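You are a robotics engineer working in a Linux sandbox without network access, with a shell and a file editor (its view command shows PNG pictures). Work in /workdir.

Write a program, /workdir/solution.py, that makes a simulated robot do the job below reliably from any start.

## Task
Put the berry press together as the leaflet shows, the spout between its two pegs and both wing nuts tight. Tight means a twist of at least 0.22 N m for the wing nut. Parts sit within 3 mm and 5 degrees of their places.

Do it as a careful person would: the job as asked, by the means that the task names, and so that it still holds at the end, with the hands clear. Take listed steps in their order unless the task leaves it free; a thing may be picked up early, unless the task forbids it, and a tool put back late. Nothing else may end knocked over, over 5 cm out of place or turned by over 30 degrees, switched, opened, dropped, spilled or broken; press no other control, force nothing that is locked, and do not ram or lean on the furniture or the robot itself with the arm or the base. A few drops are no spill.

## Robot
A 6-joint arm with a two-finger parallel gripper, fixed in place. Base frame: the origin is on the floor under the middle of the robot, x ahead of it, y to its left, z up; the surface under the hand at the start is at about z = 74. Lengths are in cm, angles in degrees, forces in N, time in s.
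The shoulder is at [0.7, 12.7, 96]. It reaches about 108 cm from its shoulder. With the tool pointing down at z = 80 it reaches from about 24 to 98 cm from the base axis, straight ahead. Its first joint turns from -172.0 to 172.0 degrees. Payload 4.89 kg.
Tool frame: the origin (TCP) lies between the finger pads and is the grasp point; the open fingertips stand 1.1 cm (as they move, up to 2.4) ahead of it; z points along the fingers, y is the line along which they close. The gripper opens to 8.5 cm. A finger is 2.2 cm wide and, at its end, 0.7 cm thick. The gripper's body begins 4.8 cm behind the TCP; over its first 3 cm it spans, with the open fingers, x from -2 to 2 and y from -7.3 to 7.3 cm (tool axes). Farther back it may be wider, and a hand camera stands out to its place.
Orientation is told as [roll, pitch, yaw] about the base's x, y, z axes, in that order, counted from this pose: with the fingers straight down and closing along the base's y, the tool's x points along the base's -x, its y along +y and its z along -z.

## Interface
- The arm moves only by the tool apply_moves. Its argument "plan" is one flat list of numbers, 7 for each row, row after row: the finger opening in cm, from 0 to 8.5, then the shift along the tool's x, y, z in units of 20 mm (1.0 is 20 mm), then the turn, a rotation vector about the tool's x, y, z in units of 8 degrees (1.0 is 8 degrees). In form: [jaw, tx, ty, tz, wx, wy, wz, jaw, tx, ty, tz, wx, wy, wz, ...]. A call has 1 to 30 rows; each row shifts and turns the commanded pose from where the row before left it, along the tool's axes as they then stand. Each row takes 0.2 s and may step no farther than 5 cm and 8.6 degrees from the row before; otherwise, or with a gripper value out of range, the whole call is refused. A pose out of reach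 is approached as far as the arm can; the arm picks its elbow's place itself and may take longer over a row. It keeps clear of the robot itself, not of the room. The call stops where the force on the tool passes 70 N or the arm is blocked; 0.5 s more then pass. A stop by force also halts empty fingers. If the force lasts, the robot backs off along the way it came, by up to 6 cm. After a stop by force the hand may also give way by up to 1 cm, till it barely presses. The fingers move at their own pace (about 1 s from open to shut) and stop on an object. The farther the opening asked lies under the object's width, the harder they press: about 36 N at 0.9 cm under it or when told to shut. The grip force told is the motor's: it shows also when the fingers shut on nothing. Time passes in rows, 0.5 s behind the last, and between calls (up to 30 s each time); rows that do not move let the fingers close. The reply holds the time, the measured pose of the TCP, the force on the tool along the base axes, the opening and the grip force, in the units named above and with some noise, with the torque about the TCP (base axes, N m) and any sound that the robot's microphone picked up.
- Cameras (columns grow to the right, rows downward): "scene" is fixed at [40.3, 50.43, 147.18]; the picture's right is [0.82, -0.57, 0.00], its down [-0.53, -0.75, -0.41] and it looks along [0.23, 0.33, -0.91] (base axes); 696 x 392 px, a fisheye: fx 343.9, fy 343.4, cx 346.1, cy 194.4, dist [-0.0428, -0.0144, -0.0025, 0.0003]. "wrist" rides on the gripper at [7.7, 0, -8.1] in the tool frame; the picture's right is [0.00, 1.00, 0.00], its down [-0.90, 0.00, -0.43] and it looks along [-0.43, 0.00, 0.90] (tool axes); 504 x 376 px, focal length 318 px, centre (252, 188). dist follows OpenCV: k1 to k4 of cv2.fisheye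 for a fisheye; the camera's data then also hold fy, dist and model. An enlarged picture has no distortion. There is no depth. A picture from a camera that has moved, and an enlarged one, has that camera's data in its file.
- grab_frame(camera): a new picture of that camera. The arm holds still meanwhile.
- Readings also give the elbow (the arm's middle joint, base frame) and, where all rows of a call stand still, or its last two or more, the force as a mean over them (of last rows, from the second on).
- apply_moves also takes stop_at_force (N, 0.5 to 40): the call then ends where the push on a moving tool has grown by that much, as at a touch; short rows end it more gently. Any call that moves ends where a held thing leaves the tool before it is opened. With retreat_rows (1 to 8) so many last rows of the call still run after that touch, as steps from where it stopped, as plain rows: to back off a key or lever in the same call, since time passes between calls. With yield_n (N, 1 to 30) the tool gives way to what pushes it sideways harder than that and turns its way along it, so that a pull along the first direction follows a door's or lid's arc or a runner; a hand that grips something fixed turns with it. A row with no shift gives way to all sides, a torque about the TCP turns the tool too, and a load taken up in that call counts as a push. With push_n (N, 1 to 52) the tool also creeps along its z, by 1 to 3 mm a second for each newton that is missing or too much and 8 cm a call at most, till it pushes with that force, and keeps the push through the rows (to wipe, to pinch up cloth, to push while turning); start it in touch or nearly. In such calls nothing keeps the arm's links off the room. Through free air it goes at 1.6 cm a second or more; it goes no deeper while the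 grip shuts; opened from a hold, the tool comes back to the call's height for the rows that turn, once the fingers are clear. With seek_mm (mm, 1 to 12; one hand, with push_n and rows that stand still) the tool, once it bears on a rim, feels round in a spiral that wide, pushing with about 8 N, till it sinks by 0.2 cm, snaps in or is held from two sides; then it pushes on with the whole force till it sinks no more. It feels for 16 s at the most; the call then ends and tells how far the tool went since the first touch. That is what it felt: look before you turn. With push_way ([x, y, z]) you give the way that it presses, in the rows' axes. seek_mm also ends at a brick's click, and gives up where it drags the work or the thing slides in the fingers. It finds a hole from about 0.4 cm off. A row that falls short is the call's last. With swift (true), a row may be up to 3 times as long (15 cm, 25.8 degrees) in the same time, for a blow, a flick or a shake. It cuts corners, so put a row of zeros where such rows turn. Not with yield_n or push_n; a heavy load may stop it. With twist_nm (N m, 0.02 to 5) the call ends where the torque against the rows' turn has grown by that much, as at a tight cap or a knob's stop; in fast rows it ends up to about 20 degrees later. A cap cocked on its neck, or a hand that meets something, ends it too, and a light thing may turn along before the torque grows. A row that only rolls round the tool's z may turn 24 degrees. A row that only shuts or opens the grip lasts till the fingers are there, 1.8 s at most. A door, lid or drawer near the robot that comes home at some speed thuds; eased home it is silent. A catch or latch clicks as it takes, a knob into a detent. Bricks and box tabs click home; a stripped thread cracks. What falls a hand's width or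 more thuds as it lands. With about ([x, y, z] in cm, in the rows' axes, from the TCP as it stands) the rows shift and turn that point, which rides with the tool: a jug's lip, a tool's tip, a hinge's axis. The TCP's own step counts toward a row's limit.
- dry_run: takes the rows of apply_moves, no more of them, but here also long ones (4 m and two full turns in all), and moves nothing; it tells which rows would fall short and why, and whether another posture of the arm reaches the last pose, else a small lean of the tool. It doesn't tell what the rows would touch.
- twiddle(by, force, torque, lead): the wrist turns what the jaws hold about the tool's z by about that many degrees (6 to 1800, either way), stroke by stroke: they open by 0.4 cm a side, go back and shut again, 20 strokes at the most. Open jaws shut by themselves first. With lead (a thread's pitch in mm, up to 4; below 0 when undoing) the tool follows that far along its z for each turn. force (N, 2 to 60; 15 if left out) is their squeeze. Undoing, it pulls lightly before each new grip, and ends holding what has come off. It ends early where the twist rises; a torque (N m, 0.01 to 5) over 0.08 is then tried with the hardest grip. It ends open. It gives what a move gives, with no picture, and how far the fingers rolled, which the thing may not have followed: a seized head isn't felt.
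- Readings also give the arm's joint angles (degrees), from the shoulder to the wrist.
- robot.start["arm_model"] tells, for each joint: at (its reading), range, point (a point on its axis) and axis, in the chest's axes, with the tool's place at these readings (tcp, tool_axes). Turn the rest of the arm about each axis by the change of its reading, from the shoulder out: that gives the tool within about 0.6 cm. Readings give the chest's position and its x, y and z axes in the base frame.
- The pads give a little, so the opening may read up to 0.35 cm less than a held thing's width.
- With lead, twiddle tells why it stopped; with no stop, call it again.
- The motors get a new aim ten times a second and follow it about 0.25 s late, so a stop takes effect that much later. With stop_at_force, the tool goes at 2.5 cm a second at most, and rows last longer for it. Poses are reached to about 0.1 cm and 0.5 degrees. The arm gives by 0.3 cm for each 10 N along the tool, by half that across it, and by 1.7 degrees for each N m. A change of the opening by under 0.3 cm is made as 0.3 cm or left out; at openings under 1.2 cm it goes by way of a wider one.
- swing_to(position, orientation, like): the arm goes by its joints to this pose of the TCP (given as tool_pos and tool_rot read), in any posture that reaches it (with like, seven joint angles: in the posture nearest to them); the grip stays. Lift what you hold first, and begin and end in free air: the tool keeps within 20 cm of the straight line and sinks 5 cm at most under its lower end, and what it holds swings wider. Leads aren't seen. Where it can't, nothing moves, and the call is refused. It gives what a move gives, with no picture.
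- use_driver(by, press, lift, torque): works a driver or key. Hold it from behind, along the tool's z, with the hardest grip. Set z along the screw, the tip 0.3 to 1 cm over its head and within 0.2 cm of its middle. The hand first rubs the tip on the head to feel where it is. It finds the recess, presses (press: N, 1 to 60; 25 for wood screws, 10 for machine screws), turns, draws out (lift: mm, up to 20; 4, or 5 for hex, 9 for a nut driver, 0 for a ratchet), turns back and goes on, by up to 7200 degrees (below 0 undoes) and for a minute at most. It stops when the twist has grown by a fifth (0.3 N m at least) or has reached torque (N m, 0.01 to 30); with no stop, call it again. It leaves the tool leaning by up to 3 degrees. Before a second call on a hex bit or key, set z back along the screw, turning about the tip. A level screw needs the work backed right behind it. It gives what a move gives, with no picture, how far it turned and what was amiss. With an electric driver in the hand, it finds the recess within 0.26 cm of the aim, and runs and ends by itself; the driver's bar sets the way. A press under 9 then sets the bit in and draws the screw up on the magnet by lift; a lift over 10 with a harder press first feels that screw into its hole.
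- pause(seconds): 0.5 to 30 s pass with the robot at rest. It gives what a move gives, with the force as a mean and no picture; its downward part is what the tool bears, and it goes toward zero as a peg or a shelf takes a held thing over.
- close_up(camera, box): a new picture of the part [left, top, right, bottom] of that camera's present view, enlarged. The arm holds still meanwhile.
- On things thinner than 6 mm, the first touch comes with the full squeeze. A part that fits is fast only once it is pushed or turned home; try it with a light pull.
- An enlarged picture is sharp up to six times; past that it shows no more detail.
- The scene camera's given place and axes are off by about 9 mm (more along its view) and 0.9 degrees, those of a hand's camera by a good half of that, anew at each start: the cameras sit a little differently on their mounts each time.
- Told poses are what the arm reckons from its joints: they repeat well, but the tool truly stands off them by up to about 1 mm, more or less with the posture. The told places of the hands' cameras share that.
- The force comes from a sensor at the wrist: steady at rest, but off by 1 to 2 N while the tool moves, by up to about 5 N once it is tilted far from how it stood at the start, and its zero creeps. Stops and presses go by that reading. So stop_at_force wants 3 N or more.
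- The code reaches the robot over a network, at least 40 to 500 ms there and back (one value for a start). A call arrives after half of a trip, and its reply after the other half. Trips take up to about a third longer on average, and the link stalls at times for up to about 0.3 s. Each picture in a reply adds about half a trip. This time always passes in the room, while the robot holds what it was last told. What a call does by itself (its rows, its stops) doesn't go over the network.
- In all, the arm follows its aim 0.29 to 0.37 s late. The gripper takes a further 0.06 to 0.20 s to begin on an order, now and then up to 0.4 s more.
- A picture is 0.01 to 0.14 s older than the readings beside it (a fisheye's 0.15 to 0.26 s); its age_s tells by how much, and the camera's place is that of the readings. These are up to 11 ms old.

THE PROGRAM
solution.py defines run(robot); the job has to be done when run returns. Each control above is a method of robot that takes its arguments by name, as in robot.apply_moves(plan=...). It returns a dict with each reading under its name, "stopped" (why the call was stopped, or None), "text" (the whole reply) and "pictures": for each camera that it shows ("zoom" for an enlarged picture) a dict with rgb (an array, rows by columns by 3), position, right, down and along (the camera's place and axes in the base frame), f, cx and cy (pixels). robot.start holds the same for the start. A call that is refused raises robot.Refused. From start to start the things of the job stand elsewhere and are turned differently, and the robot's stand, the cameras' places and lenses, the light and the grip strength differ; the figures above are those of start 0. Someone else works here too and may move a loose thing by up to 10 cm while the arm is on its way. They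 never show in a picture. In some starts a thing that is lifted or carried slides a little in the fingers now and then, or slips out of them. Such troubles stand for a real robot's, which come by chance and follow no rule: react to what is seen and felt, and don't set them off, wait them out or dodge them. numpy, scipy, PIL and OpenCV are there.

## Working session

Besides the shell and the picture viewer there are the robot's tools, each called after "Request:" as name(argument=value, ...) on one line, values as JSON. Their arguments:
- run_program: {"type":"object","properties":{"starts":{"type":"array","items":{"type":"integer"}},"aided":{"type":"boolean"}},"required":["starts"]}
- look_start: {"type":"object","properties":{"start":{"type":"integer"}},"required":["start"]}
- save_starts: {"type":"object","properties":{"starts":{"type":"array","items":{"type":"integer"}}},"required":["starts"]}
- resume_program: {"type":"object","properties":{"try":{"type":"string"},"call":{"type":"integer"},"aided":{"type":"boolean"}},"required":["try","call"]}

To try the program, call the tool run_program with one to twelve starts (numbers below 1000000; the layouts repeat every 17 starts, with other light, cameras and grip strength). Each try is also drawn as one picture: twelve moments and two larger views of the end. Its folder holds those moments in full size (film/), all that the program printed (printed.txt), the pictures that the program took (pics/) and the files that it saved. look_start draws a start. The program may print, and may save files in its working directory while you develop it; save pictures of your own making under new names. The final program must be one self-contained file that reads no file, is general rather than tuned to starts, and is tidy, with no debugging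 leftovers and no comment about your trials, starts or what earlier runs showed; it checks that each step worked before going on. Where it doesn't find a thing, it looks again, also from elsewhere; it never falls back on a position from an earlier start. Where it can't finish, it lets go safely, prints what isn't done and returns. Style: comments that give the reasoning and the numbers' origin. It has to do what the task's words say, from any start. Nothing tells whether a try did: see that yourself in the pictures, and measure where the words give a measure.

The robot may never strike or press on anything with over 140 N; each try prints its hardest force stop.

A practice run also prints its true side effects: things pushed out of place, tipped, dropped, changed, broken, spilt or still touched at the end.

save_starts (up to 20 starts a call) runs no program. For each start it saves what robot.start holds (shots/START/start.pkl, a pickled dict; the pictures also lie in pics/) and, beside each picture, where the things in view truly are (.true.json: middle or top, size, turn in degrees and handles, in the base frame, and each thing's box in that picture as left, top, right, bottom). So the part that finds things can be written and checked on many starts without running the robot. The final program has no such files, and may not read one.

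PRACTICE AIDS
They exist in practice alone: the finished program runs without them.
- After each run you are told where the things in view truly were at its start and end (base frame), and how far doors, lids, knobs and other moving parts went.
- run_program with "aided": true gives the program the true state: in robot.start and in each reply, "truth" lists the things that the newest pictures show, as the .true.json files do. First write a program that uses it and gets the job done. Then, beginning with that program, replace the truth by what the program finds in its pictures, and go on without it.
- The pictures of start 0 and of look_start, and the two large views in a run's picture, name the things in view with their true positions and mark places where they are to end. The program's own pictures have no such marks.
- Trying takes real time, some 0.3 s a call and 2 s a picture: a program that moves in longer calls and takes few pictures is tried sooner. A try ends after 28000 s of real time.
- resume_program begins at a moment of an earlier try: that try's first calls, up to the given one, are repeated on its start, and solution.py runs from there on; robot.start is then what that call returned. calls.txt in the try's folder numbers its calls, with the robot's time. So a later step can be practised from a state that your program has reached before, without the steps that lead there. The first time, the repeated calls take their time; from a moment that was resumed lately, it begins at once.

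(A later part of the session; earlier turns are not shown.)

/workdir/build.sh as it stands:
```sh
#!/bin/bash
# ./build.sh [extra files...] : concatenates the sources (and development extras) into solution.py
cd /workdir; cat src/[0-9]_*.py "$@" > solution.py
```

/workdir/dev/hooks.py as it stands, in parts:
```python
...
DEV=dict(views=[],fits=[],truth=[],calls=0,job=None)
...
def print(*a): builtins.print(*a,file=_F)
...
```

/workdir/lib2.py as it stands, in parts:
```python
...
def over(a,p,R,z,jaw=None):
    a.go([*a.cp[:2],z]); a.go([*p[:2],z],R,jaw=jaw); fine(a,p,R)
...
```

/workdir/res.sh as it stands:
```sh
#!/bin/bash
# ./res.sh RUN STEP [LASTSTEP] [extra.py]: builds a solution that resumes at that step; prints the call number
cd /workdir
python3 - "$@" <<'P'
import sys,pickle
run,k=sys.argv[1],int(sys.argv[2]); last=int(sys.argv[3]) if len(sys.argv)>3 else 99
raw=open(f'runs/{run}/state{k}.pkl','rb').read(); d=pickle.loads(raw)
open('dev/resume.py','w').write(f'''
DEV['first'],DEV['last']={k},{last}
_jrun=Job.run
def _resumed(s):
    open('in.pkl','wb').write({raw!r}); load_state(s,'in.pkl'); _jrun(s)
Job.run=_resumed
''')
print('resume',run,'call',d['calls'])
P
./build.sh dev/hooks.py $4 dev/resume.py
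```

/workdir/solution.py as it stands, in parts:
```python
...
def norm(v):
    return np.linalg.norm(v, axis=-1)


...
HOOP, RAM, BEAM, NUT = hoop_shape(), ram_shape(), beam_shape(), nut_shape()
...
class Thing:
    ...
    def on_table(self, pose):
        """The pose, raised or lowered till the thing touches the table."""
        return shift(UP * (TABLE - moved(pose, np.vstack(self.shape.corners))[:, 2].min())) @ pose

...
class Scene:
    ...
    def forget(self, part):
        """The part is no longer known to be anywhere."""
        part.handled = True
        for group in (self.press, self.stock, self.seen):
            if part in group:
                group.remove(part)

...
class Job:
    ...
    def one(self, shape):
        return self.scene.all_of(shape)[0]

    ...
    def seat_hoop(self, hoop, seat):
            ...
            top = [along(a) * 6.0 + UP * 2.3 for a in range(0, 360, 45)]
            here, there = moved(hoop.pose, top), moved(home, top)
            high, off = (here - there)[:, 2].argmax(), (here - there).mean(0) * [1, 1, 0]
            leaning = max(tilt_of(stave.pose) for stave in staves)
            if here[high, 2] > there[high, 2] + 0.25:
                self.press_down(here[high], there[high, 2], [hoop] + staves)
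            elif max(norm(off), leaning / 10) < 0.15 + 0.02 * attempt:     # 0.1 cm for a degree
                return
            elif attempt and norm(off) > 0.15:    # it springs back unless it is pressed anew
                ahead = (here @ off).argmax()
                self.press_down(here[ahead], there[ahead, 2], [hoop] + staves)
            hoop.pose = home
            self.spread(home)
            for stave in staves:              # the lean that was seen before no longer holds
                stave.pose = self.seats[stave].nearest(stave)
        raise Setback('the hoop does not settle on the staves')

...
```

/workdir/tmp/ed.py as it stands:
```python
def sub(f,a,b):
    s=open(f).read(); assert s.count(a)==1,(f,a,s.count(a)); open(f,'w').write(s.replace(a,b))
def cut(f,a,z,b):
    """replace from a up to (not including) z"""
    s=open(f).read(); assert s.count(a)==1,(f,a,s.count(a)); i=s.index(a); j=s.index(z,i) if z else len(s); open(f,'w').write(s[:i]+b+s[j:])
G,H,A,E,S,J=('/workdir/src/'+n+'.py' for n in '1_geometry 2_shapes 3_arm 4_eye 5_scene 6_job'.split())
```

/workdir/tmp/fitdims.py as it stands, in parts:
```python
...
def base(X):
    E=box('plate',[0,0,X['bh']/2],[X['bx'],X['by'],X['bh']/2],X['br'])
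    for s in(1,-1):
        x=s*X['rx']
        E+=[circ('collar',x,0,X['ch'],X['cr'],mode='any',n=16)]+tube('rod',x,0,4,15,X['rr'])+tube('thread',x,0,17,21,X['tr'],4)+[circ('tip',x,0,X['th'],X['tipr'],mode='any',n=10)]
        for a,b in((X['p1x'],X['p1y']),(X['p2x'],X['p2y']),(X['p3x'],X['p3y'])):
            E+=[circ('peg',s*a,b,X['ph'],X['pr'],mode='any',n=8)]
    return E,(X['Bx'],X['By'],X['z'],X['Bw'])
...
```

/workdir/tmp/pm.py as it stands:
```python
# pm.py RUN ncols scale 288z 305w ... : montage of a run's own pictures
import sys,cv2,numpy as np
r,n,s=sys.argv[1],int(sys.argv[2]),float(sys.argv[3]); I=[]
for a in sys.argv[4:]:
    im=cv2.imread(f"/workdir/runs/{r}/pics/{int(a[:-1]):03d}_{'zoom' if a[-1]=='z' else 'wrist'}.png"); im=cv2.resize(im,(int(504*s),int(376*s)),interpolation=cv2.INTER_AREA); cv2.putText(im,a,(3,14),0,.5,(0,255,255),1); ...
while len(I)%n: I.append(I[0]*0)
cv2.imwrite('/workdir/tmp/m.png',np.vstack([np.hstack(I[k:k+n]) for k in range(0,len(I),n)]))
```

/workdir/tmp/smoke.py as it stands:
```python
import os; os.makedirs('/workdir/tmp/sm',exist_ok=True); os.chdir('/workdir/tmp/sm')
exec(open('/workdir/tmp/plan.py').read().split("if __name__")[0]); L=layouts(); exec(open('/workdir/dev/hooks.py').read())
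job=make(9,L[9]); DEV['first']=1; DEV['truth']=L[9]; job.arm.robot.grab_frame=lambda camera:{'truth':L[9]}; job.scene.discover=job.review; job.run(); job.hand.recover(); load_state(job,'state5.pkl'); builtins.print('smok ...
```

```bash
cd /workdir/tmp && python3 - <<'E'
from ed import *
sub(J,"""            elif attempt and norm(off) > 0.15:    # it springs back unless it is pressed anew
                ahead = (here @ off).argmax()
""","""            elif attempt and 0.15 < norm(off) < 0.42:
                # It springs back unless it is pressed anew. Its lip laps a stave's top by 0.65 cm;
                # much farther aside nothing would bear the push, and the hoop would tip over.
                ahead = (here @ off).argmax()
""")
E
cd /workdir && cat > dev/h328.py <<'E'

_fh=Job.fit_hoop
def fit_hoop(s):
    DEV['hoops']=DEV.get('hoops',0)+1
    if DEV['hoops']==1:
        s.arm.aim=s.arm.pose; s.arm.jaw=0.0; h=s.one(HOOP); s.scene.forget(h); h.pose=h.on_table(s.scene.base.pose)
    if DEV['hoops']<3: _fh(s)
Job.fit_hoop=fit_hoop
E
awk 'length>100' src/*.py; ./res.sh 097_start328 11 11 dev/h328.py && python3 -m py_compile solution.py && echo compiled
```

```text
resume 097_start328 call 496
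compiled
```

Request:
resume_program(try="097_start328", call=496, aided=true)

```text
start 328: the program ran to its end; ended at 1306 s after 179 calls; force stops 0; side effects: none; picture: runs/098_start328/film.png
truly, at the start (base frame, cm): juice pan middle [67.7, 19.9, 75.4], turned -45.0 degrees; press stave middle [22.0, 54.9, 80.3], turned 48.0 degrees; press stave middle [25.7, 51.6, 80.3], turned 48.0 degrees; press stave middle [29.5, 48.2, 80.3], turned 48.0 degrees; press stave middle [33.2, 44.9, 80.3], turned 48.0 degrees; press stave middle [26.5, 60.0, 80.3], turned 48.0 degrees; press stave middle [30.2, 56.6, 80.3], turned 48.0 degrees; press stave middle [34.0, 53.3, 80.3], turned 48.0 degrees; press stave middle [37.7, 50.0, 80.3], turned 48.0 degrees; basket hoop middle [35.2, 75.6, 75.1], turned 131.0 degrees; press ram middle [15.6, 64.6, 80.0], turned -15.0 degrees; press beam middle [78.6, 14.0, 75.1], turned 45.0 degrees; wing nut middle [76.6, 1.6, 75.2], turned -31.0 degrees; wing nut middle [88.9, 30.6, 75.2], turned 81.0 degrees; berry press base middle [51.6, 39.6, 84.8], turned -45.0 degrees; stave holder middle [29.8, 52.4, 75.4], turned -42.0 degrees
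truly, at the end (base frame, cm): juice pan middle [50.4, 38.2, 78.0], turned -45.0 degrees; press stave middle [47.6, 35.5, 82.5], turned 134.0 degrees; press stave middle [45.9, 39.5, 82.5], turned 89.0 degrees; press stave middle [57.3, 39.4, 82.5], turned -91.0 degrees; press stave middle [47.5, 43.5, 82.5], turned -136.0 degrees; press stave middle [51.6, 33.8, 82.5], turned -1.0 degrees; press stave middle [51.7, 45.2, 82.5], turned 179.0 degrees; press stave middle [55.7, 43.5, 82.5], turned 134.0 degrees; press stave middle [55.7, 35.5, 82.5], turned 44.0 degrees; basket hoop middle [51.7, 39.7, 87.2], turned 44.0 degrees; press ram middle [15.6, 64.6, 80.0], turned -15.0 degrees; press beam middle [78.6, 14.0, 75.1], turned 45.0 degrees; wing nut middle [88.9, 30.6, 75.2], turned 81.0 degrees; berry press base middle [51.6, 39.6, 84.8], turned -45.0 degrees; leaflet middle [71.4, 65.6, 87.3], turned -56.0 degrees; stave holder middle [29.8, 52.4, 75.4], turned -42.0 degrees
```

```bash
cd /workdir && grep -E "hoop|press_down|spread|PUSHED|Setback|TRUE|CRASH" runs/098_start328/dev.txt | cut -c1-200 | tail -32
```

```text
[525 1013s v9]   fit8 hoop 0.36 by [-0.  0.  0.] [-0.  0.  0.] err(-4.28,-0.15,-12.65 w-9.0 t0.0/6)
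[525 1013s v9] locate_fallen hoop
[534 1032s v12]   fit9 hoop 0.33 by [-0.05  0.    0.03] [ 0.2 -0.1  0.2] err(0.57,0.22,-1.50 w1.2 t17.2/6)
[534 1032s v12]   fit10 hoop 0.25 by [ 0.01  0.01 -0.01] [-0.5  0.3  0.3] err(-0.10,-0.40,-0.16 w16.1 t10.5/6)
[534 1032s v12]   fit11 hoop 0.29 by [-0.    0.   -0.02] [-0.6  0.1 -0.1] err(0.18,-0.73,-0.18 w2.6 t13.4/6)
[534 1032s v12]   fit12 hoop 0.35 by [ 0.03  0.12 -0.19] [-3.   0.2 -2.2] err(0.05,-0.09,0.26 w7.9 t4.0/6)
[534 1032s v12]   fit13 hoop 0.23 by [ 0.03  0.02 -0.03] [-0.1 -0.4 -0.1] err(-0.11,-0.04,0.28 w-20.2 t7.9/6)
[534 1032s v12]   fit14 hoop 0.85 by [ 0.14 -0.28 -0.22] [ 4.4 -3.9 -1.2] err(0.11,-0.00,0.09 w-0.4 t6.1/6)
[534 1032s v12]   fit15 hoop 0.21 by [-0.    0.03 -0.05] [ 0.3 -0.3 -0.1] err(-0.55,-0.11,0.37 w15.0 t11.4/6)
[534 1032s v12]   fit16 hoop 0.27 by [ 0.04 -0.02 -0.02] [-0.3 -0.3  0. ] err(-0.01,-0.11,-0.48 w12.3 t14.7/6)
[534 1032s v12]   fit17 hoop 0.85 by [-0.32  0.13 -0.27] [ 1.8 -6.9  4.7] err(0.11,-0.00,0.09 w-0.4 t6.1/6)
[534 1032s v12]   fit18 hoop 0.33 by [ 0.09  0.02 -0.06] [-2.  -2.2 -2.2] err(0.09,0.00,-0.03 w8.9 t6.1/6)
[534 1032s v12]   fit19 hoop 0.28 by [ 0.08  0.01 -0.05] [-0.2 -0.1 -0.1] err(-0.16,-0.19,0.03 w12.3 t6.1/6)
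[534 1032s v12]   fit20 hoop 0.86 by [ 0.   -0.17  0.34] [ 3.9 10.1  1.6] err(0.11,-0.00,0.09 w-0.4 t6.1/6)
[534 1032s v12]   fit21 hoop 0.31 by [-0.28  0.13 -0.03] [ 1.3 -0.4  0.9] err(-0.38,-0.41,-0.08 w-4.2 t19.6/6)
[534 1032s v12]   fit22 hoop 0.86 by [-0. -0.  0.] [0. 0. 0.] err(0.11,-0.00,0.09 w-0.4 t6.2/6)
[534 1032s v12]   fit23 hoop 0.85 by [-0. -0.  0.] [ 0.   0.  -8.9] err(0.11,-0.00,0.09 w-0.3 t6.1/6)
[534 1032s v12]   fit24 hoop 0.27 by [ 0.03 -0.03  0.03] [ 0.2 -0.1  0. ] err(0.15,0.01,0.12 w17.7 t6.0/6)
[534 1032s v12]   fit25 hoop 0.25 by [0.03 0.03 0.02] [-0.5  0.   0.4] err(0.09,0.03,0.11 w-17.9 t6.2/6)
[534 1032s v12]   fit26 hoop 0.63 by [-0.    0.01  0.01] [-0.8  0.2  6.4] err(0.10,-0.00,0.10 w-2.8 t6.2/6)
[543 1053s v15] TRUE hoop(-0.64,0.64,0.65 w0 t6) pan(0.14,-0.18,-0.02 w0 t0) s0(-0.26,-0.06,0.0 t4) s135(-0.20,0.01,0.0 t0) s180(-0.04,0.15,0.0 t0) s225(-0.10,0.21,0.0 t2) s270(-0.18,0.15,0.0 t4) s315
[553 1072s v15]   PUSHED [ 0.09 -0.15  2.77]
[563 1092s v18] TRUE hoop(-0.50,0.35,0.05 w0 t0) pan(0.07,0.03,-0.02 w0 t0) s0(-0.18,0.01,0.0 t3) s135(-0.10,-0.09,0.0 t0) s180(-0.04,0.01,0.0 t0) s225(-0.00,0.01,0.0 t0) s270(-0.11,0.08,0.0 t2) s315(
[563 1092s v18]   fit31 hoop 0.80 by [-0.01 -0.34 -0.6 ] [ 5.6 -1.9  0.3] err(0.17,-0.02,0.05 w0.1 t0.3/0)
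[563 1092s v18] spread
[616 1190s v21] TRUE hoop(-0.00,0.14,0.05 w-1 t0) pan(0.14,-0.04,-0.02 w0 t0) s0(0.10,0.01,0.0 t0) s135(-0.10,-0.09,0.0 t0) s180(-0.04,0.15,0.0 t1) s225(-0.10,0.11,0.0 t0) s270(0.03,0.08,0.0 t1) s315(
[616 1190s v21]   fit42 hoop 0.80 by [ 0.13  0.16 -0.03] [-0.1  0.3 -0.7] err(0.15,-0.04,0.03 w0.1 t0.1/0)
[616 1190s v21] press_down 88.41770087579685
[625 1212s v21] spread
[673 1303s v24] TRUE hoop(-0.00,0.14,0.05 w-1 t0) pan(0.14,-0.04,-0.02 w0 t0) s0(0.10,0.01,0.0 t0) s135(-0.10,-0.09,0.0 t0) s180(-0.04,0.15,0.0 t1) s225(-0.00,0.11,0.0 t0) s270(0.03,0.08,0.0 t1) s315(
[673 1303s v24]   fit53 hoop 0.82 by [0.12 0.17 0.01] [-0.3  0.2 -0.9] err(0.14,-0.08,0.05 w0.1 t0.2/0)
[673 1303s v24] TRUE hoop(-0.00,0.14,0.05 w-1 t0) pan(0.14,-0.04,-0.02 w0 t0) s0(0.10,0.01,0.0 t0) s135(-0.10,-0.09,0.0 t0) s180(-0.04,0.15,0.0 t1) s225(-0.00,0.11,0.0 t0) s270(0.03,0.08,0.0 t1) s315(
```

```bash
cd /workdir && ./build.sh dev/hooks.py && OMP_NUM_THREADS=1 timeout 400 python3 tmp/smoke.py 2>&1 | tail -2; awk 'length>100' src/*.py; ./build.sh && python3 -c "import solution; print('ok')" && mkdir -p bak/099 && cp src/*.py solution.py bak/099/ && grep -c -i -E "truth|debug|open\(|pickle|DEV\[" solution.py; wc -l solution.py
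```

```text
smoke ok 5448
ok
0
2215 solution.py
```

Request:
run_program(starts=[334,335,336,337,338,339,340,341,342,343,344,345])

```text
start 334: the program ran to its end; ended at 1608 s after 849 calls; force stops 0; side effects: none; picture: runs/099_start334/film.png
truly, at the start (base frame, cm): juice pan middle [87.4, 19.4, 75.4], turned 135.0 degrees; press stave middle [37.6, 55.6, 80.3], turned 29.0 degrees; press stave middle [40.0, 51.2, 80.3], turned 29.0 degrees; press stave middle [42.4, 46.8, 80.3], turned 29.0 degrees; press stave middle [44.8, 42.4, 80.3], turned 29.0 degrees; press stave middle [43.6, 58.9, 80.3], turned 29.0 degrees; press stave middle [46.0, 54.5, 80.3], turned 29.0 degrees; press stave middle [48.3, 50.1, 80.3], turned 29.0 degrees; press stave middle [50.7, 45.7, 80.3], turned 29.0 degrees; basket hoop middle [62.5, 63.2, 75.1], turned 65.0 degrees; press ram middle [48.0, 74.9, 80.0], turned -149.0 degrees; press beam middle [93.2, 6.0, 75.1], turned 47.0 degrees; wing nut middle [83.8, -14.1, 75.2], turned -61.0 degrees; wing nut middle [94.8, -5.6, 75.2], turned -44.0 degrees; stave holder middle [44.2, 50.7, 75.4], turned -61.0 degrees; berry press base middle [65.8, 32.5, 84.8], turned -45.0 degrees
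truly, at the end (base frame, cm): juice pan middle [64.5, 31.2, 78.0], turned -45.0 degrees; press stave middle [61.8, 28.5, 82.5], turned 135.0 degrees; press stave middle [60.1, 32.5, 82.5], turned 89.0 degrees; press stave middle [71.5, 32.6, 82.5], turned -90.0 degrees; press stave middle [61.7, 36.5, 82.5], turned -135.0 degrees; press stave middle [65.7, 26.8, 82.5], turned 0.0 degrees; press stave middle [65.7, 38.2, 82.5], turned 179.0 degrees; press stave middle [69.8, 36.6, 82.5], turned -45.0 degrees; press stave middle [69.8, 28.4, 82.5], turned -134.0 degrees; basket hoop middle [65.9, 32.5, 87.2], turned -1.0 degrees; press ram middle [65.8, 32.5, 84.8], turned 166.0 degrees; press beam middle [65.8, 32.5, 91.9], turned -45.0 degrees; wing nut middle [73.1, 25.2, 94.2], turned 111.0 degrees; wing nut middle [58.4, 39.9, 94.2], turned 105.0 degrees; berry press base middle [65.7, 32.5, 84.8], turned -45.0 degrees; leaflet middle [92.5, 48.5, 87.3], turned -41.0 degrees
The press is together and both wing nuts are tight.

start 335: the program ran to its end; ended at 2210 s after 1109 calls; force stops 0; side effects: none; picture: runs/099_start335/film.png
truly, at the start (base frame, cm): juice pan middle [79.0, -38.5, 75.4], turned -93.0 degrees; press stave middle [57.8, 23.0, 80.3], turned -30.0 degrees; press stave middle [55.3, 18.7, 80.3], turned -30.0 degrees; press stave middle [52.8, 14.3, 80.3], turned -30.0 degrees; press stave middle [50.4, 10.0, 80.3], turned -30.0 degrees; press stave middle [63.7, 19.7, 80.3], turned -30.0 degrees; press stave middle [61.2, 15.3, 80.3], turned -30.0 degrees; press stave middle [58.8, 11.0, 80.3], turned -30.0 degrees; press stave middle [56.3, 6.6, 80.3], turned -30.0 degrees; basket hoop middle [81.4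, 14.3, 75.1], turned 21.0 degrees; press ram middle [81.7, 33.3, 80.0], turned -5.0 degrees; press beam middle [67.7, -51.4, 75.1], turned -2.0 degrees; wing nut middle [43.9, -54.4, 75.2], turned -75.0 degrees; wing nut middle [68.6, -62.4, 75.2], turned -77.0 degrees
truly, at the end (base frame, cm): juice pan middle [62.6, -13.5, 78.0], turned -90.0 degrees; press stave middle [58.8, -13.4, 82.5], turned 90.0 degrees; press stave middle [60.4, -9.5, 82.5], turned -135.0 degrees; press stave middle [68.5, -17.5, 82.5], turned -135.0 degrees; press stave middle [64.5, -7.8, 82.5], turned -180.0 degrees; press stave middle [60.4, -17.5, 82.5], turned 136.0 degrees; press stave middle [68.5, -9.4, 82.5], turned 136.0 degrees; press stave middle [70.1, -13.4, 82.5], turned -89.0 degrees; press stave middle [64.4, -19.2, 82.5], turned -180.0 degrees; basket hoop middle [64.4, -13.5, 87.2], turned -44.0 degrees; press ram middle [64.5, -13.5, 84.8], turned -95.0 degrees; press beam middle [64.5, -13.4, 91.9], turned 90.0 degrees; wing nut middle [64.5, -3.1, 94.2], turned -171.0 degrees; wing nut middle [64.5, -23.9, 94.2], turned 115.0 degrees; berry press base middle [64.5, -13.5, 84.8], turned -90.0 degrees
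Setback: the pan slipped out of the fingers.
Setback: the hoop slipped out of the fingers.
Setback: the wing nut slipped out of the fingers.
Setback: the wing nut slipped out of the fingers.
The press is together and both wing nuts are tight.

start 336: the program ran to its end; ended at 1670 s after 895 calls; force stops 0; side effects: none; picture: runs/099_start336/film.png
truly, at the start (base frame, cm): juice pan middle [85.3, 11.8, 75.4], turned -49.0 degrees; press stave middle [33.3, 36.1, 80.3], turned 80.0 degrees; press stave middle [38.2, 35.3, 80.3], turned 80.0 degrees; press stave middle [43.1, 34.4, 80.3], turned 80.0 degrees; press stave middle [48.0, 33.6, 80.3], turned 80.0 degrees; press stave middle [34.4, 42.8, 80.3], turned 80.0 degrees; press stave middle [39.3, 42.0, 80.3], turned 80.0 degrees; press stave middle [44.3, 41.1, 80.3], turned 80.0 degrees; press stave middle [49.2, 40.3, 80.3], turned 80.0 degrees; basket hoop middle [65.5, 60.3, 75.1], turned 117.0 degrees; press ram middle [30.3, 62.3, 80.0], turned -32.0 degrees; press beam middle [99.9, 6.4, 75.1], turned 39.0 degrees; wing nut middle [93.8, -16.3, 75.2], turned 150.0 degrees; wing nut middle [108.1, 3.9, 75.2], turned -77.0 degrees; stave holder middle [41.2, 38.2, 75.4], turned -10.0 degrees
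truly, at the end (base frame, cm): juice pan middle [68.0, 27.8, 78.0], turned -45.0 degrees; press stave middle [65.2, 25.0, 82.5], turned 135.0 degrees; press stave middle [63.6, 29.1, 82.5], turned -90.0 degrees; press stave middle [75.0, 29.0, 82.5], turned 90.0 degrees; press stave middle [65.3, 33.1, 82.5], turned -135.0 degrees; press stave middle [69.2, 23.4, 82.5], turned 180.0 degrees; press stave middle [69.3, 34.7, 82.5], turned 180.0 degrees; press stave middle [73.4, 33.0, 82.5], turned -45.0 degrees; press stave middle [73.3, 25.0, 82.5], turned -135.0 degrees; basket hoop middle [69.3, 29.1, 87.1], turned 45.0 degrees; press ram middle [69.3, 29.0, 84.8], turned -77.0 degrees; press beam middle [69.3, 29.1, 91.9], turned -45.0 degrees; wing nut middle [61.9, 36.4, 94.2], turned -83.0 degrees; wing nut middle [76.6, 21.6, 94.2], turned 179.0 degrees; berry press base middle [69.3, 29.0, 84.8], turned -45.0 degrees
The press is together and both wing nuts are tight.

start 337: the program ran to its end; ended at 1691 s after 987 calls; force stops 0; side effects: none; picture: runs/099_start337/film.png
truly, at the start (base frame, cm): juice pan middle [95.8, 27.5, 75.4], turned -43.0 degrees; press stave middle [36.8, 51.5, 80.3], turned 60.0 degrees; press stave middle [41.2, 49.0, 80.3], turned 60.0 degrees; press stave middle [45.5, 46.5, 80.3], turned 60.0 degrees; press stave middle [49.8, 44.1, 80.3], turned 60.0 degrees; press stave middle [40.2, 57.4, 80.3], turned 60.0 degrees; press stave middle [44.5, 54.9, 80.3], turned 60.0 degrees; press stave middle [48.9, 52.4, 80.3], turned 60.0 degrees; press stave middle [53.2, 49.9, 80.3], turned 60.0 degrees; basket hoop middle [61.6, 62.8, 75.1], turned 153.0 degrees; press ram middle [45.7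, 76.7, 80.0], turned -116.0 degrees; press beam middle [98.1, 11.1, 75.1], turned 47.0 degrees; wing nut middle [81.4, -12.2, 75.2], turned 131.0 degrees; wing nut middle [108.5, 5.1, 75.2], turned -55.0 degrees; stave holder middle [45.0, 50.7, 75.4], turned -30.0 degrees; berry press base middle [69.3, 36.1, 84.8], turned -45.0 degrees
truly, at the end (base frame, cm): juice pan middle [67.4, 37.0, 78.0], turned -51.0 degrees; press stave middle [64.4, 34.5, 82.5], turned 128.0 degrees; press stave middle [63.2, 38.7, 82.5], turned 83.0 degrees; press stave middle [74.5, 37.4, 82.5], turned -97.0 degrees; press stave middle [65.2, 42.6, 82.5], turned -142.0 degrees; press stave middle [68.2, 32.5, 82.5], turned -7.0 degrees; press stave middle [69.5, 43.7, 82.5], turned 173.0 degrees; press stave middle [73.3, 41.7, 82.5], turned -52.0 degrees; press stave middle [72.4, 33.7, 82.5], turned 38.0 degrees; basket hoop middle [68.9, 38.1, 87.2], turned 83.0 degrees; press ram middle [68.8, 38.1, 84.8], turned -166.0 degrees; press beam middle [68.8, 38.1, 91.9], turned -51.0 degrees; wing nut middle [62.2, 46.1, 94.2], turned -109.0 degrees; wing nut middle [75.4, 30.0, 94.2], turned -93.0 degrees; berry press base middle [68.8, 38.1, 84.8], turned -51.0 degrees
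Setback: the pan turned in the fingers.
Setback: the pan slipped out of the fingers.
Setback: the pan slipped out of the fingers.
Setback: the ram is not where it was.
The press is together and both wing nuts are tight.

start 338: the program ran to its end; ended at 1459 s after 933 calls; force stops 0; side effects: none; picture: runs/099_start338/film.png
truly, at the start (base frame, cm): juice pan middle [70.5, 18.1, 75.4], turned -45.0 degrees; press stave middle [15.4, 41.3, 80.3], turned 55.0 degrees; press stave middle [19.5, 38.4, 80.3], turned 55.0 degrees; press stave middle [23.7, 35.6, 80.3], turned 55.0 degrees; press stave middle [27.8, 32.7, 80.3], turned 55.0 degrees; press stave middle [19.3, 46.8, 80.3], turned 55.0 degrees; press stave middle [23.4, 44.0, 80.3], turned 55.0 degrees; press stave middle [27.5, 41.2, 80.3], turned 55.0 degrees; press stave middle [31.6, 38.3, 80.3], turned 55.0 degrees; basket hoop middle [48.6, 60.5, 75.1], turned -45.0 degrees; press ram middle [27.9, 69.4, 80.0], turned -76.0 degrees; press beam middle [75.8, 6.2, 75.1], turned 45.0 degrees; wing nut middle [78.7, -0.9, 75.2], turned 54.0 degrees; wing nut middle [87.0, 3.8, 75.2], turned -154.0 degrees; berry press base middle [51.6, 32.5, 84.8], turned -45.0 degrees; leaflet middle [84.3, 44.6, 87.3], turned -42.0 degrees
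truly, at the end (base frame, cm): juice pan middle [50.4, 31.3, 78.0], turned -45.0 degrees; press stave middle [47.7, 28.5, 82.5], turned 137.0 degrees; press stave middle [46.0, 32.5, 82.5], turned 91.0 degrees; press stave middle [57.3, 32.6, 82.5], turned -89.0 degrees; press stave middle [51.7, 26.9, 82.5], turned 2.0 degrees; press stave middle [51.6, 38.2, 82.5], turned 180.0 degrees; press stave middle [55.6, 36.6, 82.5], turned -43.0 degrees; basket hoop middle [51.6, 32.5, 87.2], turned -44.0 degrees; press ram middle [51.6, 32.6, 84.8], turned -121.0 degrees; press beam middle [51.7, 32.5, 91.9], turned -45.0 degrees; wing nut middle [59.0, 25.2, 94.2], turned -21.0 degrees; wing nut middle [44.3, 39.9, 94.2], turned 56.0 degrees; berry press base middle [51.6, 32.5, 84.8], turned -45.0 degrees; leaflet middle [84.3, 44.6, 87.3], turned -42.0 degrees
Setback: the wing nut is not where it was.
The press is together and both wing nuts are tight.

start 339: the program ran to its end; ended at 1568 s after 910 calls; force stops 0; side effects: none; picture: runs/099_start339/film.png
truly, at the start (base frame, cm): juice pan middle [74.5, 8.5, 75.4], turned -47.0 degrees; press stave middle [27.6, 39.7, 80.3], turned 59.0 degrees; press stave middle [31.9, 37.1, 80.3], turned 59.0 degrees; press stave middle [36.1, 34.5, 80.3], turned 59.0 degrees; press stave middle [40.4, 31.9, 80.3], turned 59.0 degrees; press stave middle [31.1, 45.5, 80.3], turned 59.0 degrees; press stave middle [35.4, 42.9, 80.3], turned 59.0 degrees; press stave middle [39.7, 40.3, 80.3], turned 59.0 degrees; press stave middle [43.9, 37.7, 80.3], turned 59.0 degrees; basket hoop middle [51.1, 53.6, 75.1], turned -61.0 degrees; press ram middle [40.5, 68.8, 80.0], turned -62.0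 degrees; press beam middle [90.9, 7.2, 75.1], turned 44.0 degrees; wing nut middle [80.1, -18.9, 75.2], turned 108.0 degrees; wing nut middle [95.9, -1.6, 75.2], turned 102.0 degrees; stave holder middle [35.8, 38.7, 75.4], turned -31.0 degrees; berry press base middle [62.2, 29.0, 84.8], turned -45.0 degrees
truly, at the end (base frame, cm): juice pan middle [60.9, 27.7, 78.0], turned -44.0 degrees; press stave middle [58.3, 24.9, 82.5], turned 136.0 degrees; press stave middle [56.5, 28.9, 82.5], turned 91.0 degrees; press stave middle [67.9, 29.2, 82.5], turned -89.0 degrees; press stave middle [62.3, 23.3, 82.5], turned 1.0 degrees; press stave middle [62.2, 34.7, 82.5], turned 0.0 degrees; press stave middle [66.1, 33.1, 82.5], turned -44.0 degrees; press stave middle [66.3, 25.0, 82.5], turned -134.0 degrees; basket hoop middle [62.1, 29.0, 87.2], turned -89.0 degrees; press ram middle [62.1, 28.9, 84.8], turned -106.0 degrees; press beam middle [62.2, 28.9, 91.9], turned -45.0 degrees; wing nut middle [54.8, 36.3, 94.2], turned -149.0 degrees; wing nut middle [69.6, 21.6, 94.2], turned -2.0 degrees; berry press base middle [62.2, 29.0, 84.8], turned -45.0 degrees; leaflet middle [85.5, 50.5, 87.3], turned -41.0 degrees
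Setback: the ram is not where it was.
The wing nut stopped 1.7 cm short of its place.
The press is together and both wing nuts are tight.

start 340: the program ran to its end; ended at 1359 s after 814 calls; force stops 0; side effects: none; picture: runs/099_start340/film.png
truly, at the start (base frame, cm): juice pan middle [73.4, 20.1, 75.4], turned -43.0 degrees; press stave middle [22.8, 50.7, 80.3], turned 36.0 degrees; press stave middle [25.8, 46.7, 80.3], turned 36.0 degrees; press stave middle [28.8, 42.7, 80.3], turned 36.0 degrees; press stave middle [31.8, 38.6, 80.3], turned 36.0 degrees; press stave middle [28.3, 54.7, 80.3], turned 36.0 degrees; press stave middle [31.3, 50.7, 80.3], turned 36.0 degrees; press stave middle [34.2, 46.7, 80.3], turned 36.0 degrees; press stave middle [37.2, 42.7, 80.3], turned 36.0 degrees; basket hoop middle [52.4, 67.5, 75.1], turned -126.0 degrees; press ram middle [42.1, 84.0, 80.0], turned 45.0 degrees; press beam middle [92.5, 17.3, 75.1], turned 43.0 degrees; wing nut middle [64.5, -2.7, 75.2], turned 135.0 degrees; wing nut middle [90.7, 5.1, 75.2], turned 18.0 degrees; stave holder middle [30.0, 46.7, 75.4], turned -54.0 degrees
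truly, at the end (base frame, cm): juice pan middle [57.4, 38.3, 78.0], turned -45.0 degrees; press stave middle [54.7, 35.6, 82.5], turned 136.0 degrees; press stave middle [53.0, 39.6, 82.5], turned 91.0 degrees; press stave middle [64.4, 39.6, 82.5], turned -89.0 degrees; press stave middle [54.7, 43.6, 82.5], turned -134.0 degrees; press stave middle [58.7, 33.9, 82.5], turned 1.0 degrees; press stave middle [58.7, 45.3, 82.5], turned -179.0 degrees; press stave middle [62.7, 43.7, 82.5], turned -44.0 degrees; press stave middle [62.8, 35.6, 82.5], turned -134.0 degrees; basket hoop middle [58.6, 39.6, 87.1], turned -133.0 degrees; press ram middle [58.6, 39.6, 84.8], turned 0.0 degrees; press beam middle [58.7, 39.6, 91.9], turned -45.0 degrees; wing nut middle [51.3, 46.9, 94.2], turned -158.0 degrees; wing nut middle [66.0, 32.2, 94.2], turned -12.0 degrees; berry press base middle [58.7, 39.6, 84.8], turned -45.0 degrees; leaflet middle [84.8, 52.8, 87.3], turned -40.0 degrees
The press is together and both wing nuts are tight.

start 341: the program ran to its end; ended at 1548 s after 842 calls; force stops 0; side effects: none; picture: runs/099_start341/film.png
truly, at the start (base frame, cm): juice pan middle [56.1, -51.0, 75.4], turned -91.0 degrees; press stave middle [54.8, 9.1, 80.3], turned -31.0 degrees; press stave middle [52.3, 4.8, 80.3], turned -31.0 degrees; press stave middle [49.7, 0.5, 80.3], turned -31.0 degrees; press stave middle [47.2, -3.8, 80.3], turned -31.0 degrees; press stave middle [60.7, 5.6, 80.3], turned -31.0 degrees; press stave middle [58.1, 1.3, 80.3], turned -31.0 degrees; press stave middle [55.6, -3.0, 80.3], turned -31.0 degrees; press stave middle [53.0, -7.3, 80.3], turned -31.0 degrees; basket hoop middle [82.9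, -2.0, 75.1], turned -20.0 degrees; press ram middle [83.8, 15.7, 80.0], turned 17.0 degrees; press beam middle [60.8, -63.8, 75.1], turned 2.0 degrees; wing nut middle [45.3, -71.6, 75.2], turned -64.0 degrees; wing nut middle [52.1, -75.9, 75.2], turned 32.0 degrees; stave holder middle [53.9, 0.9, 75.4], turned -121.0 degrees; berry press base middle [59.5, -28.5, 84.8], turned -90.0 degrees
truly, at the end (base frame, cm): juice pan middle [57.7, -28.6, 78.0], turned -90.0 degrees; press stave middle [53.8, -28.6, 82.5], turned 90.0 degrees; press stave middle [55.5, -24.5, 82.5], turned 45.0 degrees; press stave middle [63.5, -32.6, 82.5], turned -136.0 degrees; press stave middle [59.6, -22.9, 82.5], turned 180.0 degrees; press stave middle [55.4, -32.6, 82.5], turned -45.0 degrees; press stave middle [63.6, -24.5, 82.5], turned -45.0 degrees; press stave middle [65.2, -28.6, 82.5], turned -91.0 degrees; press stave middle [59.4, -34.3, 82.5], turned 180.0 degrees; basket hoop middle [59.6, -28.6, 87.1], turned -90.0 degrees; press ram middle [59.5, -28.6, 84.8], turned -74.0 degrees; press beam middle [59.6, -28.6, 91.9], turned -90.0 degrees; wing nut middle [59.5, -18.1, 94.2], turned 81.0 degrees; wing nut middle [59.5, -38.9, 94.2], turned -142.0 degrees; berry press base middle [59.5, -28.5, 84.8], turned -90.0 degrees
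The press is together and both wing nuts are tight.

start 342: the program ran to its end; ended at 1572 s after 925 calls; force stops 0; side effects: none; picture: runs/099_start342/film.png
truly, at the start (base frame, cm): juice pan middle [76.6, 16.8, 75.4], turned -49.0 degrees; press stave middle [24.9, 46.5, 80.3], turned 15.0 degrees; press stave middle [26.2, 41.6, 80.3], turned 15.0 degrees; press stave middle [27.5, 36.8, 80.3], turned 15.0 degrees; press stave middle [28.8, 32.0, 80.3], turned 15.0 degrees; press stave middle [31.5, 48.2, 80.3], turned 15.0 degrees; press stave middle [32.8, 43.4, 80.3], turned 15.0 degrees; press stave middle [34.1, 38.6, 80.3], turned 15.0 degrees; press stave middle [35.4, 33.8, 80.3], turned 15.0 degrees; basket hoop middle [62.1, 60.0, 75.1], turned -135.0 degrees; press ram middle [43.5, 70.1, 80.0], turned 171.0 degrees; press beam middle [84.1, 3.6, 75.1], turned 46.0 degrees; wing nut middle [91.1, -0.1, 75.2], turned 153.0 degrees; wing nut middle [100.6, 6.0, 75.2], turned -133.0 degrees; stave holder middle [30.1, 40.1, 75.4], turned -75.0 degrees
truly, at the end (base frame, cm): juice pan middle [57.4, 31.3, 78.0], turned -46.0 degrees; press stave middle [54.7, 28.6, 82.5], turned 134.0 degrees; press stave middle [53.0, 32.6, 82.5], turned 89.0 degrees; press stave middle [64.4, 32.5, 82.5], turned -91.0 degrees; press stave middle [54.8, 36.7, 82.5], turned -136.0 degrees; press stave middle [58.7, 26.9, 82.5], turned -1.0 degrees; press stave middle [58.8, 38.2, 82.5], turned 179.0 degrees; press stave middle [62.8, 36.5, 82.5], turned -46.0 degrees; press stave middle [62.7, 28.5, 82.5], turned -136.0 degrees; basket hoop middle [58.7, 32.5, 87.1], turned 179.0 degrees; press ram middle [58.6, 32.5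, 84.8], turned 126.0 degrees; press beam middle [58.7, 32.5, 91.9], turned -45.0 degrees; wing nut middle [51.3, 39.9, 94.2], turned -87.0 degrees; wing nut middle [66.0, 25.2, 94.2], turned 119.0 degrees; berry press base middle [58.7, 32.5, 84.8], turned -45.0 degrees; leaflet middle [88.5, 42.0, 87.3], turned -40.0 degrees
The press is together and both wing nuts are tight.

start 343: the program ran to its end; ended at 1996 s after 1125 calls; force stops 0; side effects: none; picture: runs/099_start343/film.png
truly, at the start (base frame, cm): juice pan middle [89.5, 33.6, 75.4], turned -20.0 degrees; press stave middle [33.9, 63.0, 80.3], turned 19.0 degrees; press stave middle [35.5, 58.2, 80.3], turned 19.0 degrees; press stave middle [37.1, 53.5, 80.3], turned 19.0 degrees; press stave middle [38.7, 48.7, 80.3], turned 19.0 degrees; press stave middle [40.3, 65.1, 80.3], turned 19.0 degrees; press stave middle [41.9, 60.4, 80.3], turned 19.0 degrees; press stave middle [43.5, 55.7, 80.3], turned 19.0 degrees; press stave middle [45.1, 50.9, 80.3], turned 19.0 degrees; basket hoop middle [52.4, 76.5, 75.1], turned 159.0 degrees; press ram middle [36.1, 88.3, 80.0], turned 48.0 degrees; press beam middle [73.1, 11.9, 75.1], turned 84.0 degrees; stave holder middle [39.5, 56.9, 75.4], turned -71.0 degrees; berry press base middle [62.2, 43.1, 84.8], turned -45.0 degrees
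truly, at the end (base frame, cm): juice pan middle [60.9, 41.9, 78.0], turned -45.0 degrees; press stave middle [58.1, 39.2, 82.5], turned 134.0 degrees; press stave middle [56.5, 43.1, 82.5], turned 89.0 degrees; press stave middle [67.9, 43.2, 82.5], turned -91.0 degrees; press stave middle [58.2, 47.2, 82.5], turned -136.0 degrees; press stave middle [62.1, 37.6, 82.5], turned 0.0 degrees; press stave middle [62.3, 48.9, 82.5], turned 179.0 degrees; press stave middle [66.3, 47.2, 82.5], turned -46.0 degrees; press stave middle [66.3, 39.2, 82.5], turned -136.0 degrees; basket hoop middle [62.3, 43.2, 87.2], turned 89.0 degrees; press ram middle [62.2, 43.2, 84.8], turned 3.0 degrees; press beam middle [62.2, 43.2, 91.9], turned -45.0 degrees; wing nut middle [69.6, 35.8, 94.2], turned 11.0 degrees; wing nut middle [54.9, 50.5, 94.2], turned 27.0 degrees; berry press base middle [62.2, 43.2, 84.8], turned -45.0 degrees
The press is together and both wing nuts are tight.

start 344: the program ran to its end; ended at 1979 s after 1096 calls; force stops 0; side effects: none; picture: runs/099_start344/film.png
truly, at the start (base frame, cm): juice pan middle [52.6, -61.3, 75.4], turned -92.0 degrees; press stave middle [58.5, -6.5, 80.3], turned -2.0 degrees; press stave middle [58.3, -11.5, 80.3], turned -2.0 degrees; press stave middle [58.2, -16.5, 80.3], turned -2.0 degrees; press stave middle [58.0, -21.5, 80.3], turned -2.0 degrees; press stave middle [65.3, -6.7, 80.3], turned -2.0 degrees; press stave middle [65.1, -11.7, 80.3], turned -2.0 degrees; press stave middle [65.0, -16.7, 80.3], turned -2.0 degrees; press stave middle [64.8, -21.7, 80.3], turned -2.0 degrees; basket hoop middle [88.5, -13.4, 75.1], turned 96.0 degrees; press ram middle [46.8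, 7.0, 80.0], turned -147.0 degrees; press beam middle [50.5, -77.0, 75.1], turned -7.0 degrees; wing nut middle [33.1, -71.4, 75.2], turned 19.0 degrees; wing nut middle [49.0, -87.3, 75.2], turned 154.0 degrees; stave holder middle [61.6, -14.1, 75.4], turned -92.0 degrees; berry press base middle [59.5, -38.5, 84.8], turned -90.0 degrees
truly, at the end (base frame, cm): juice pan middle [57.7, -38.5, 78.0], turned -90.0 degrees; press stave middle [53.8, -38.6, 82.5], turned 91.0 degrees; press stave middle [55.5, -34.5, 82.5], turned -134.0 degrees; press stave middle [63.6, -42.5, 82.5], turned 46.0 degrees; press stave middle [59.5, -32.8, 82.5], turned -179.0 degrees; press stave middle [55.5, -42.6, 82.5], turned -44.0 degrees; press stave middle [63.6, -34.4, 82.5], turned -44.0 degrees; press stave middle [65.3, -38.5, 82.5], turned -89.0 degrees; press stave middle [59.6, -44.2, 82.5], turned 1.0 degrees; basket hoop middle [59.5, -38.5, 87.1], turned 1.0 degrees; press ram middle [59.5, -38.5, 84.8], turned 118.0 degrees; press beam middle [59.5, -38.6, 91.9], turned 90.0 degrees; wing nut middle [59.5, -48.9, 94.2], turned -124.0 degrees; wing nut middle [59.5, -28.1, 94.2], turned -111.0 degrees; berry press base middle [59.5, -38.5, 84.8], turned -90.0 degrees; leaflet middle [88.2, -48.7, 87.3], turned -103.0 degrees
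Setback: the pan slipped out of the fingers.
Setback: the stave slipped out of the fingers.
Setback: the fingers missed the wing nut.
The press is together and both wing nuts are tight.

start 345: the program ran to its end; ended at 1841 s after 1060 calls; force stops 0; side effects: none; picture: runs/099_start345/film.png
truly, at the start (base frame, cm): juice pan middle [67.7, 19.8, 75.4], turned -45.0 degrees; press stave middle [22.0, 54.9, 80.3], turned 48.0 degrees; press stave middle [25.7, 51.5, 80.3], turned 48.0 degrees; press stave middle [29.5, 48.2, 80.3], turned 48.0 degrees; press stave middle [33.2, 44.9, 80.3], turned 48.0 degrees; press stave middle [26.5, 60.0, 80.3], turned 48.0 degrees; press stave middle [30.3, 56.6, 80.3], turned 48.0 degrees; press stave middle [34.0, 53.3, 80.3], turned 48.0 degrees; press stave middle [37.7, 50.0, 80.3], turned 48.0 degrees; basket hoop middle [35.2, 75.6, 75.1], turned 131.0 degrees; press ram middle [15.6, 64.6, 80.0], turned -15.0 degrees; press beam middle [78.6, 14.0, 75.1], turned 45.0 degrees; wing nut middle [76.6, 1.6, 75.2], turned -32.0 degrees; wing nut middle [88.9, 30.6, 75.2], turned 81.0 degrees; berry press base middle [51.6, 39.6, 84.8], turned -45.0 degrees
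truly, at the end (base frame, cm): juice pan middle [50.4, 38.3, 78.0], turned -46.0 degrees; press stave middle [47.6, 35.5, 82.5], turned 136.0 degrees; press stave middle [46.0, 39.6, 82.5], turned 90.0 degrees; press stave middle [57.3, 39.5, 82.5], turned -90.0 degrees; press stave middle [47.7, 43.6, 82.5], turned -135.0 degrees; press stave middle [51.6, 33.8, 82.5], turned 0.0 degrees; press stave middle [51.7, 45.2, 82.5], turned -180.0 degrees; press stave middle [55.7, 43.5, 82.5], turned -45.0 degrees; press stave middle [55.6, 35.4, 82.5], turned 45.0 degrees; basket hoop middle [51.7, 39.6, 87.1], turned 135.0 degrees; press ram middle [51.7, 39.6, 84.8], turned -60.0 degrees; press beam middle [51.6, 39.7, 91.9], turned -45.0 degrees; wing nut middle [44.3, 47.0, 94.2], turned -79.0 degrees; wing nut middle [59.0, 32.2, 94.2], turned -69.0 degrees; berry press base middle [51.6, 39.6, 84.8], turned -45.0 degrees; leaflet middle [71.4, 65.5, 87.3], turned -56.0 degrees
Setback: the fingers missed the beam.
Setback: the beam slipped out of the fingers.
Setback: the beam slipped out of the fingers.
Setback: the beam slipped out of the fingers.
Setback: the wing nut slipped out of the fingers.
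The press is together and both wing nuts are tight.
```

```bash
cd /workdir/tmp; l(){ ls ../runs/$1/pics | grep png | sort -n | awk -F_ '{printf "%s%s\n", $1, substr($2,1,1)}'; }; python3 pm.py 099_start338 3 0.85 $(l 099_start338 | tail -3) && cp m.png a.png && python3 pm.py 099_start339 3 0.85 $(l 099_start339 | tail -3) && python3 -c "
import cv2,numpy as np; cv2.imwrite('m1.png',np.vstack([cv2.imread('a.png'),cv2.imread('m.png')]))" && l 099_start337 | sed -n 19,60p | tr '\n' ' ' && python3 pm.py 099_start337 6 0.45 $(l 099_start337 | sed -n 20,55p) && echo done
```

```text
063z 067z 073w 074z 079z 101z 105z 108z 111w 112z 116w 119w 123w 126z 130z 133z 138z 150w 151w 153w 154w 180z 184z 187z 190w 193w 197w 200z 203z 207z 211z 214z 217z 221w 222z 226z 241w 242z 244w 245z 254w 255z done
```

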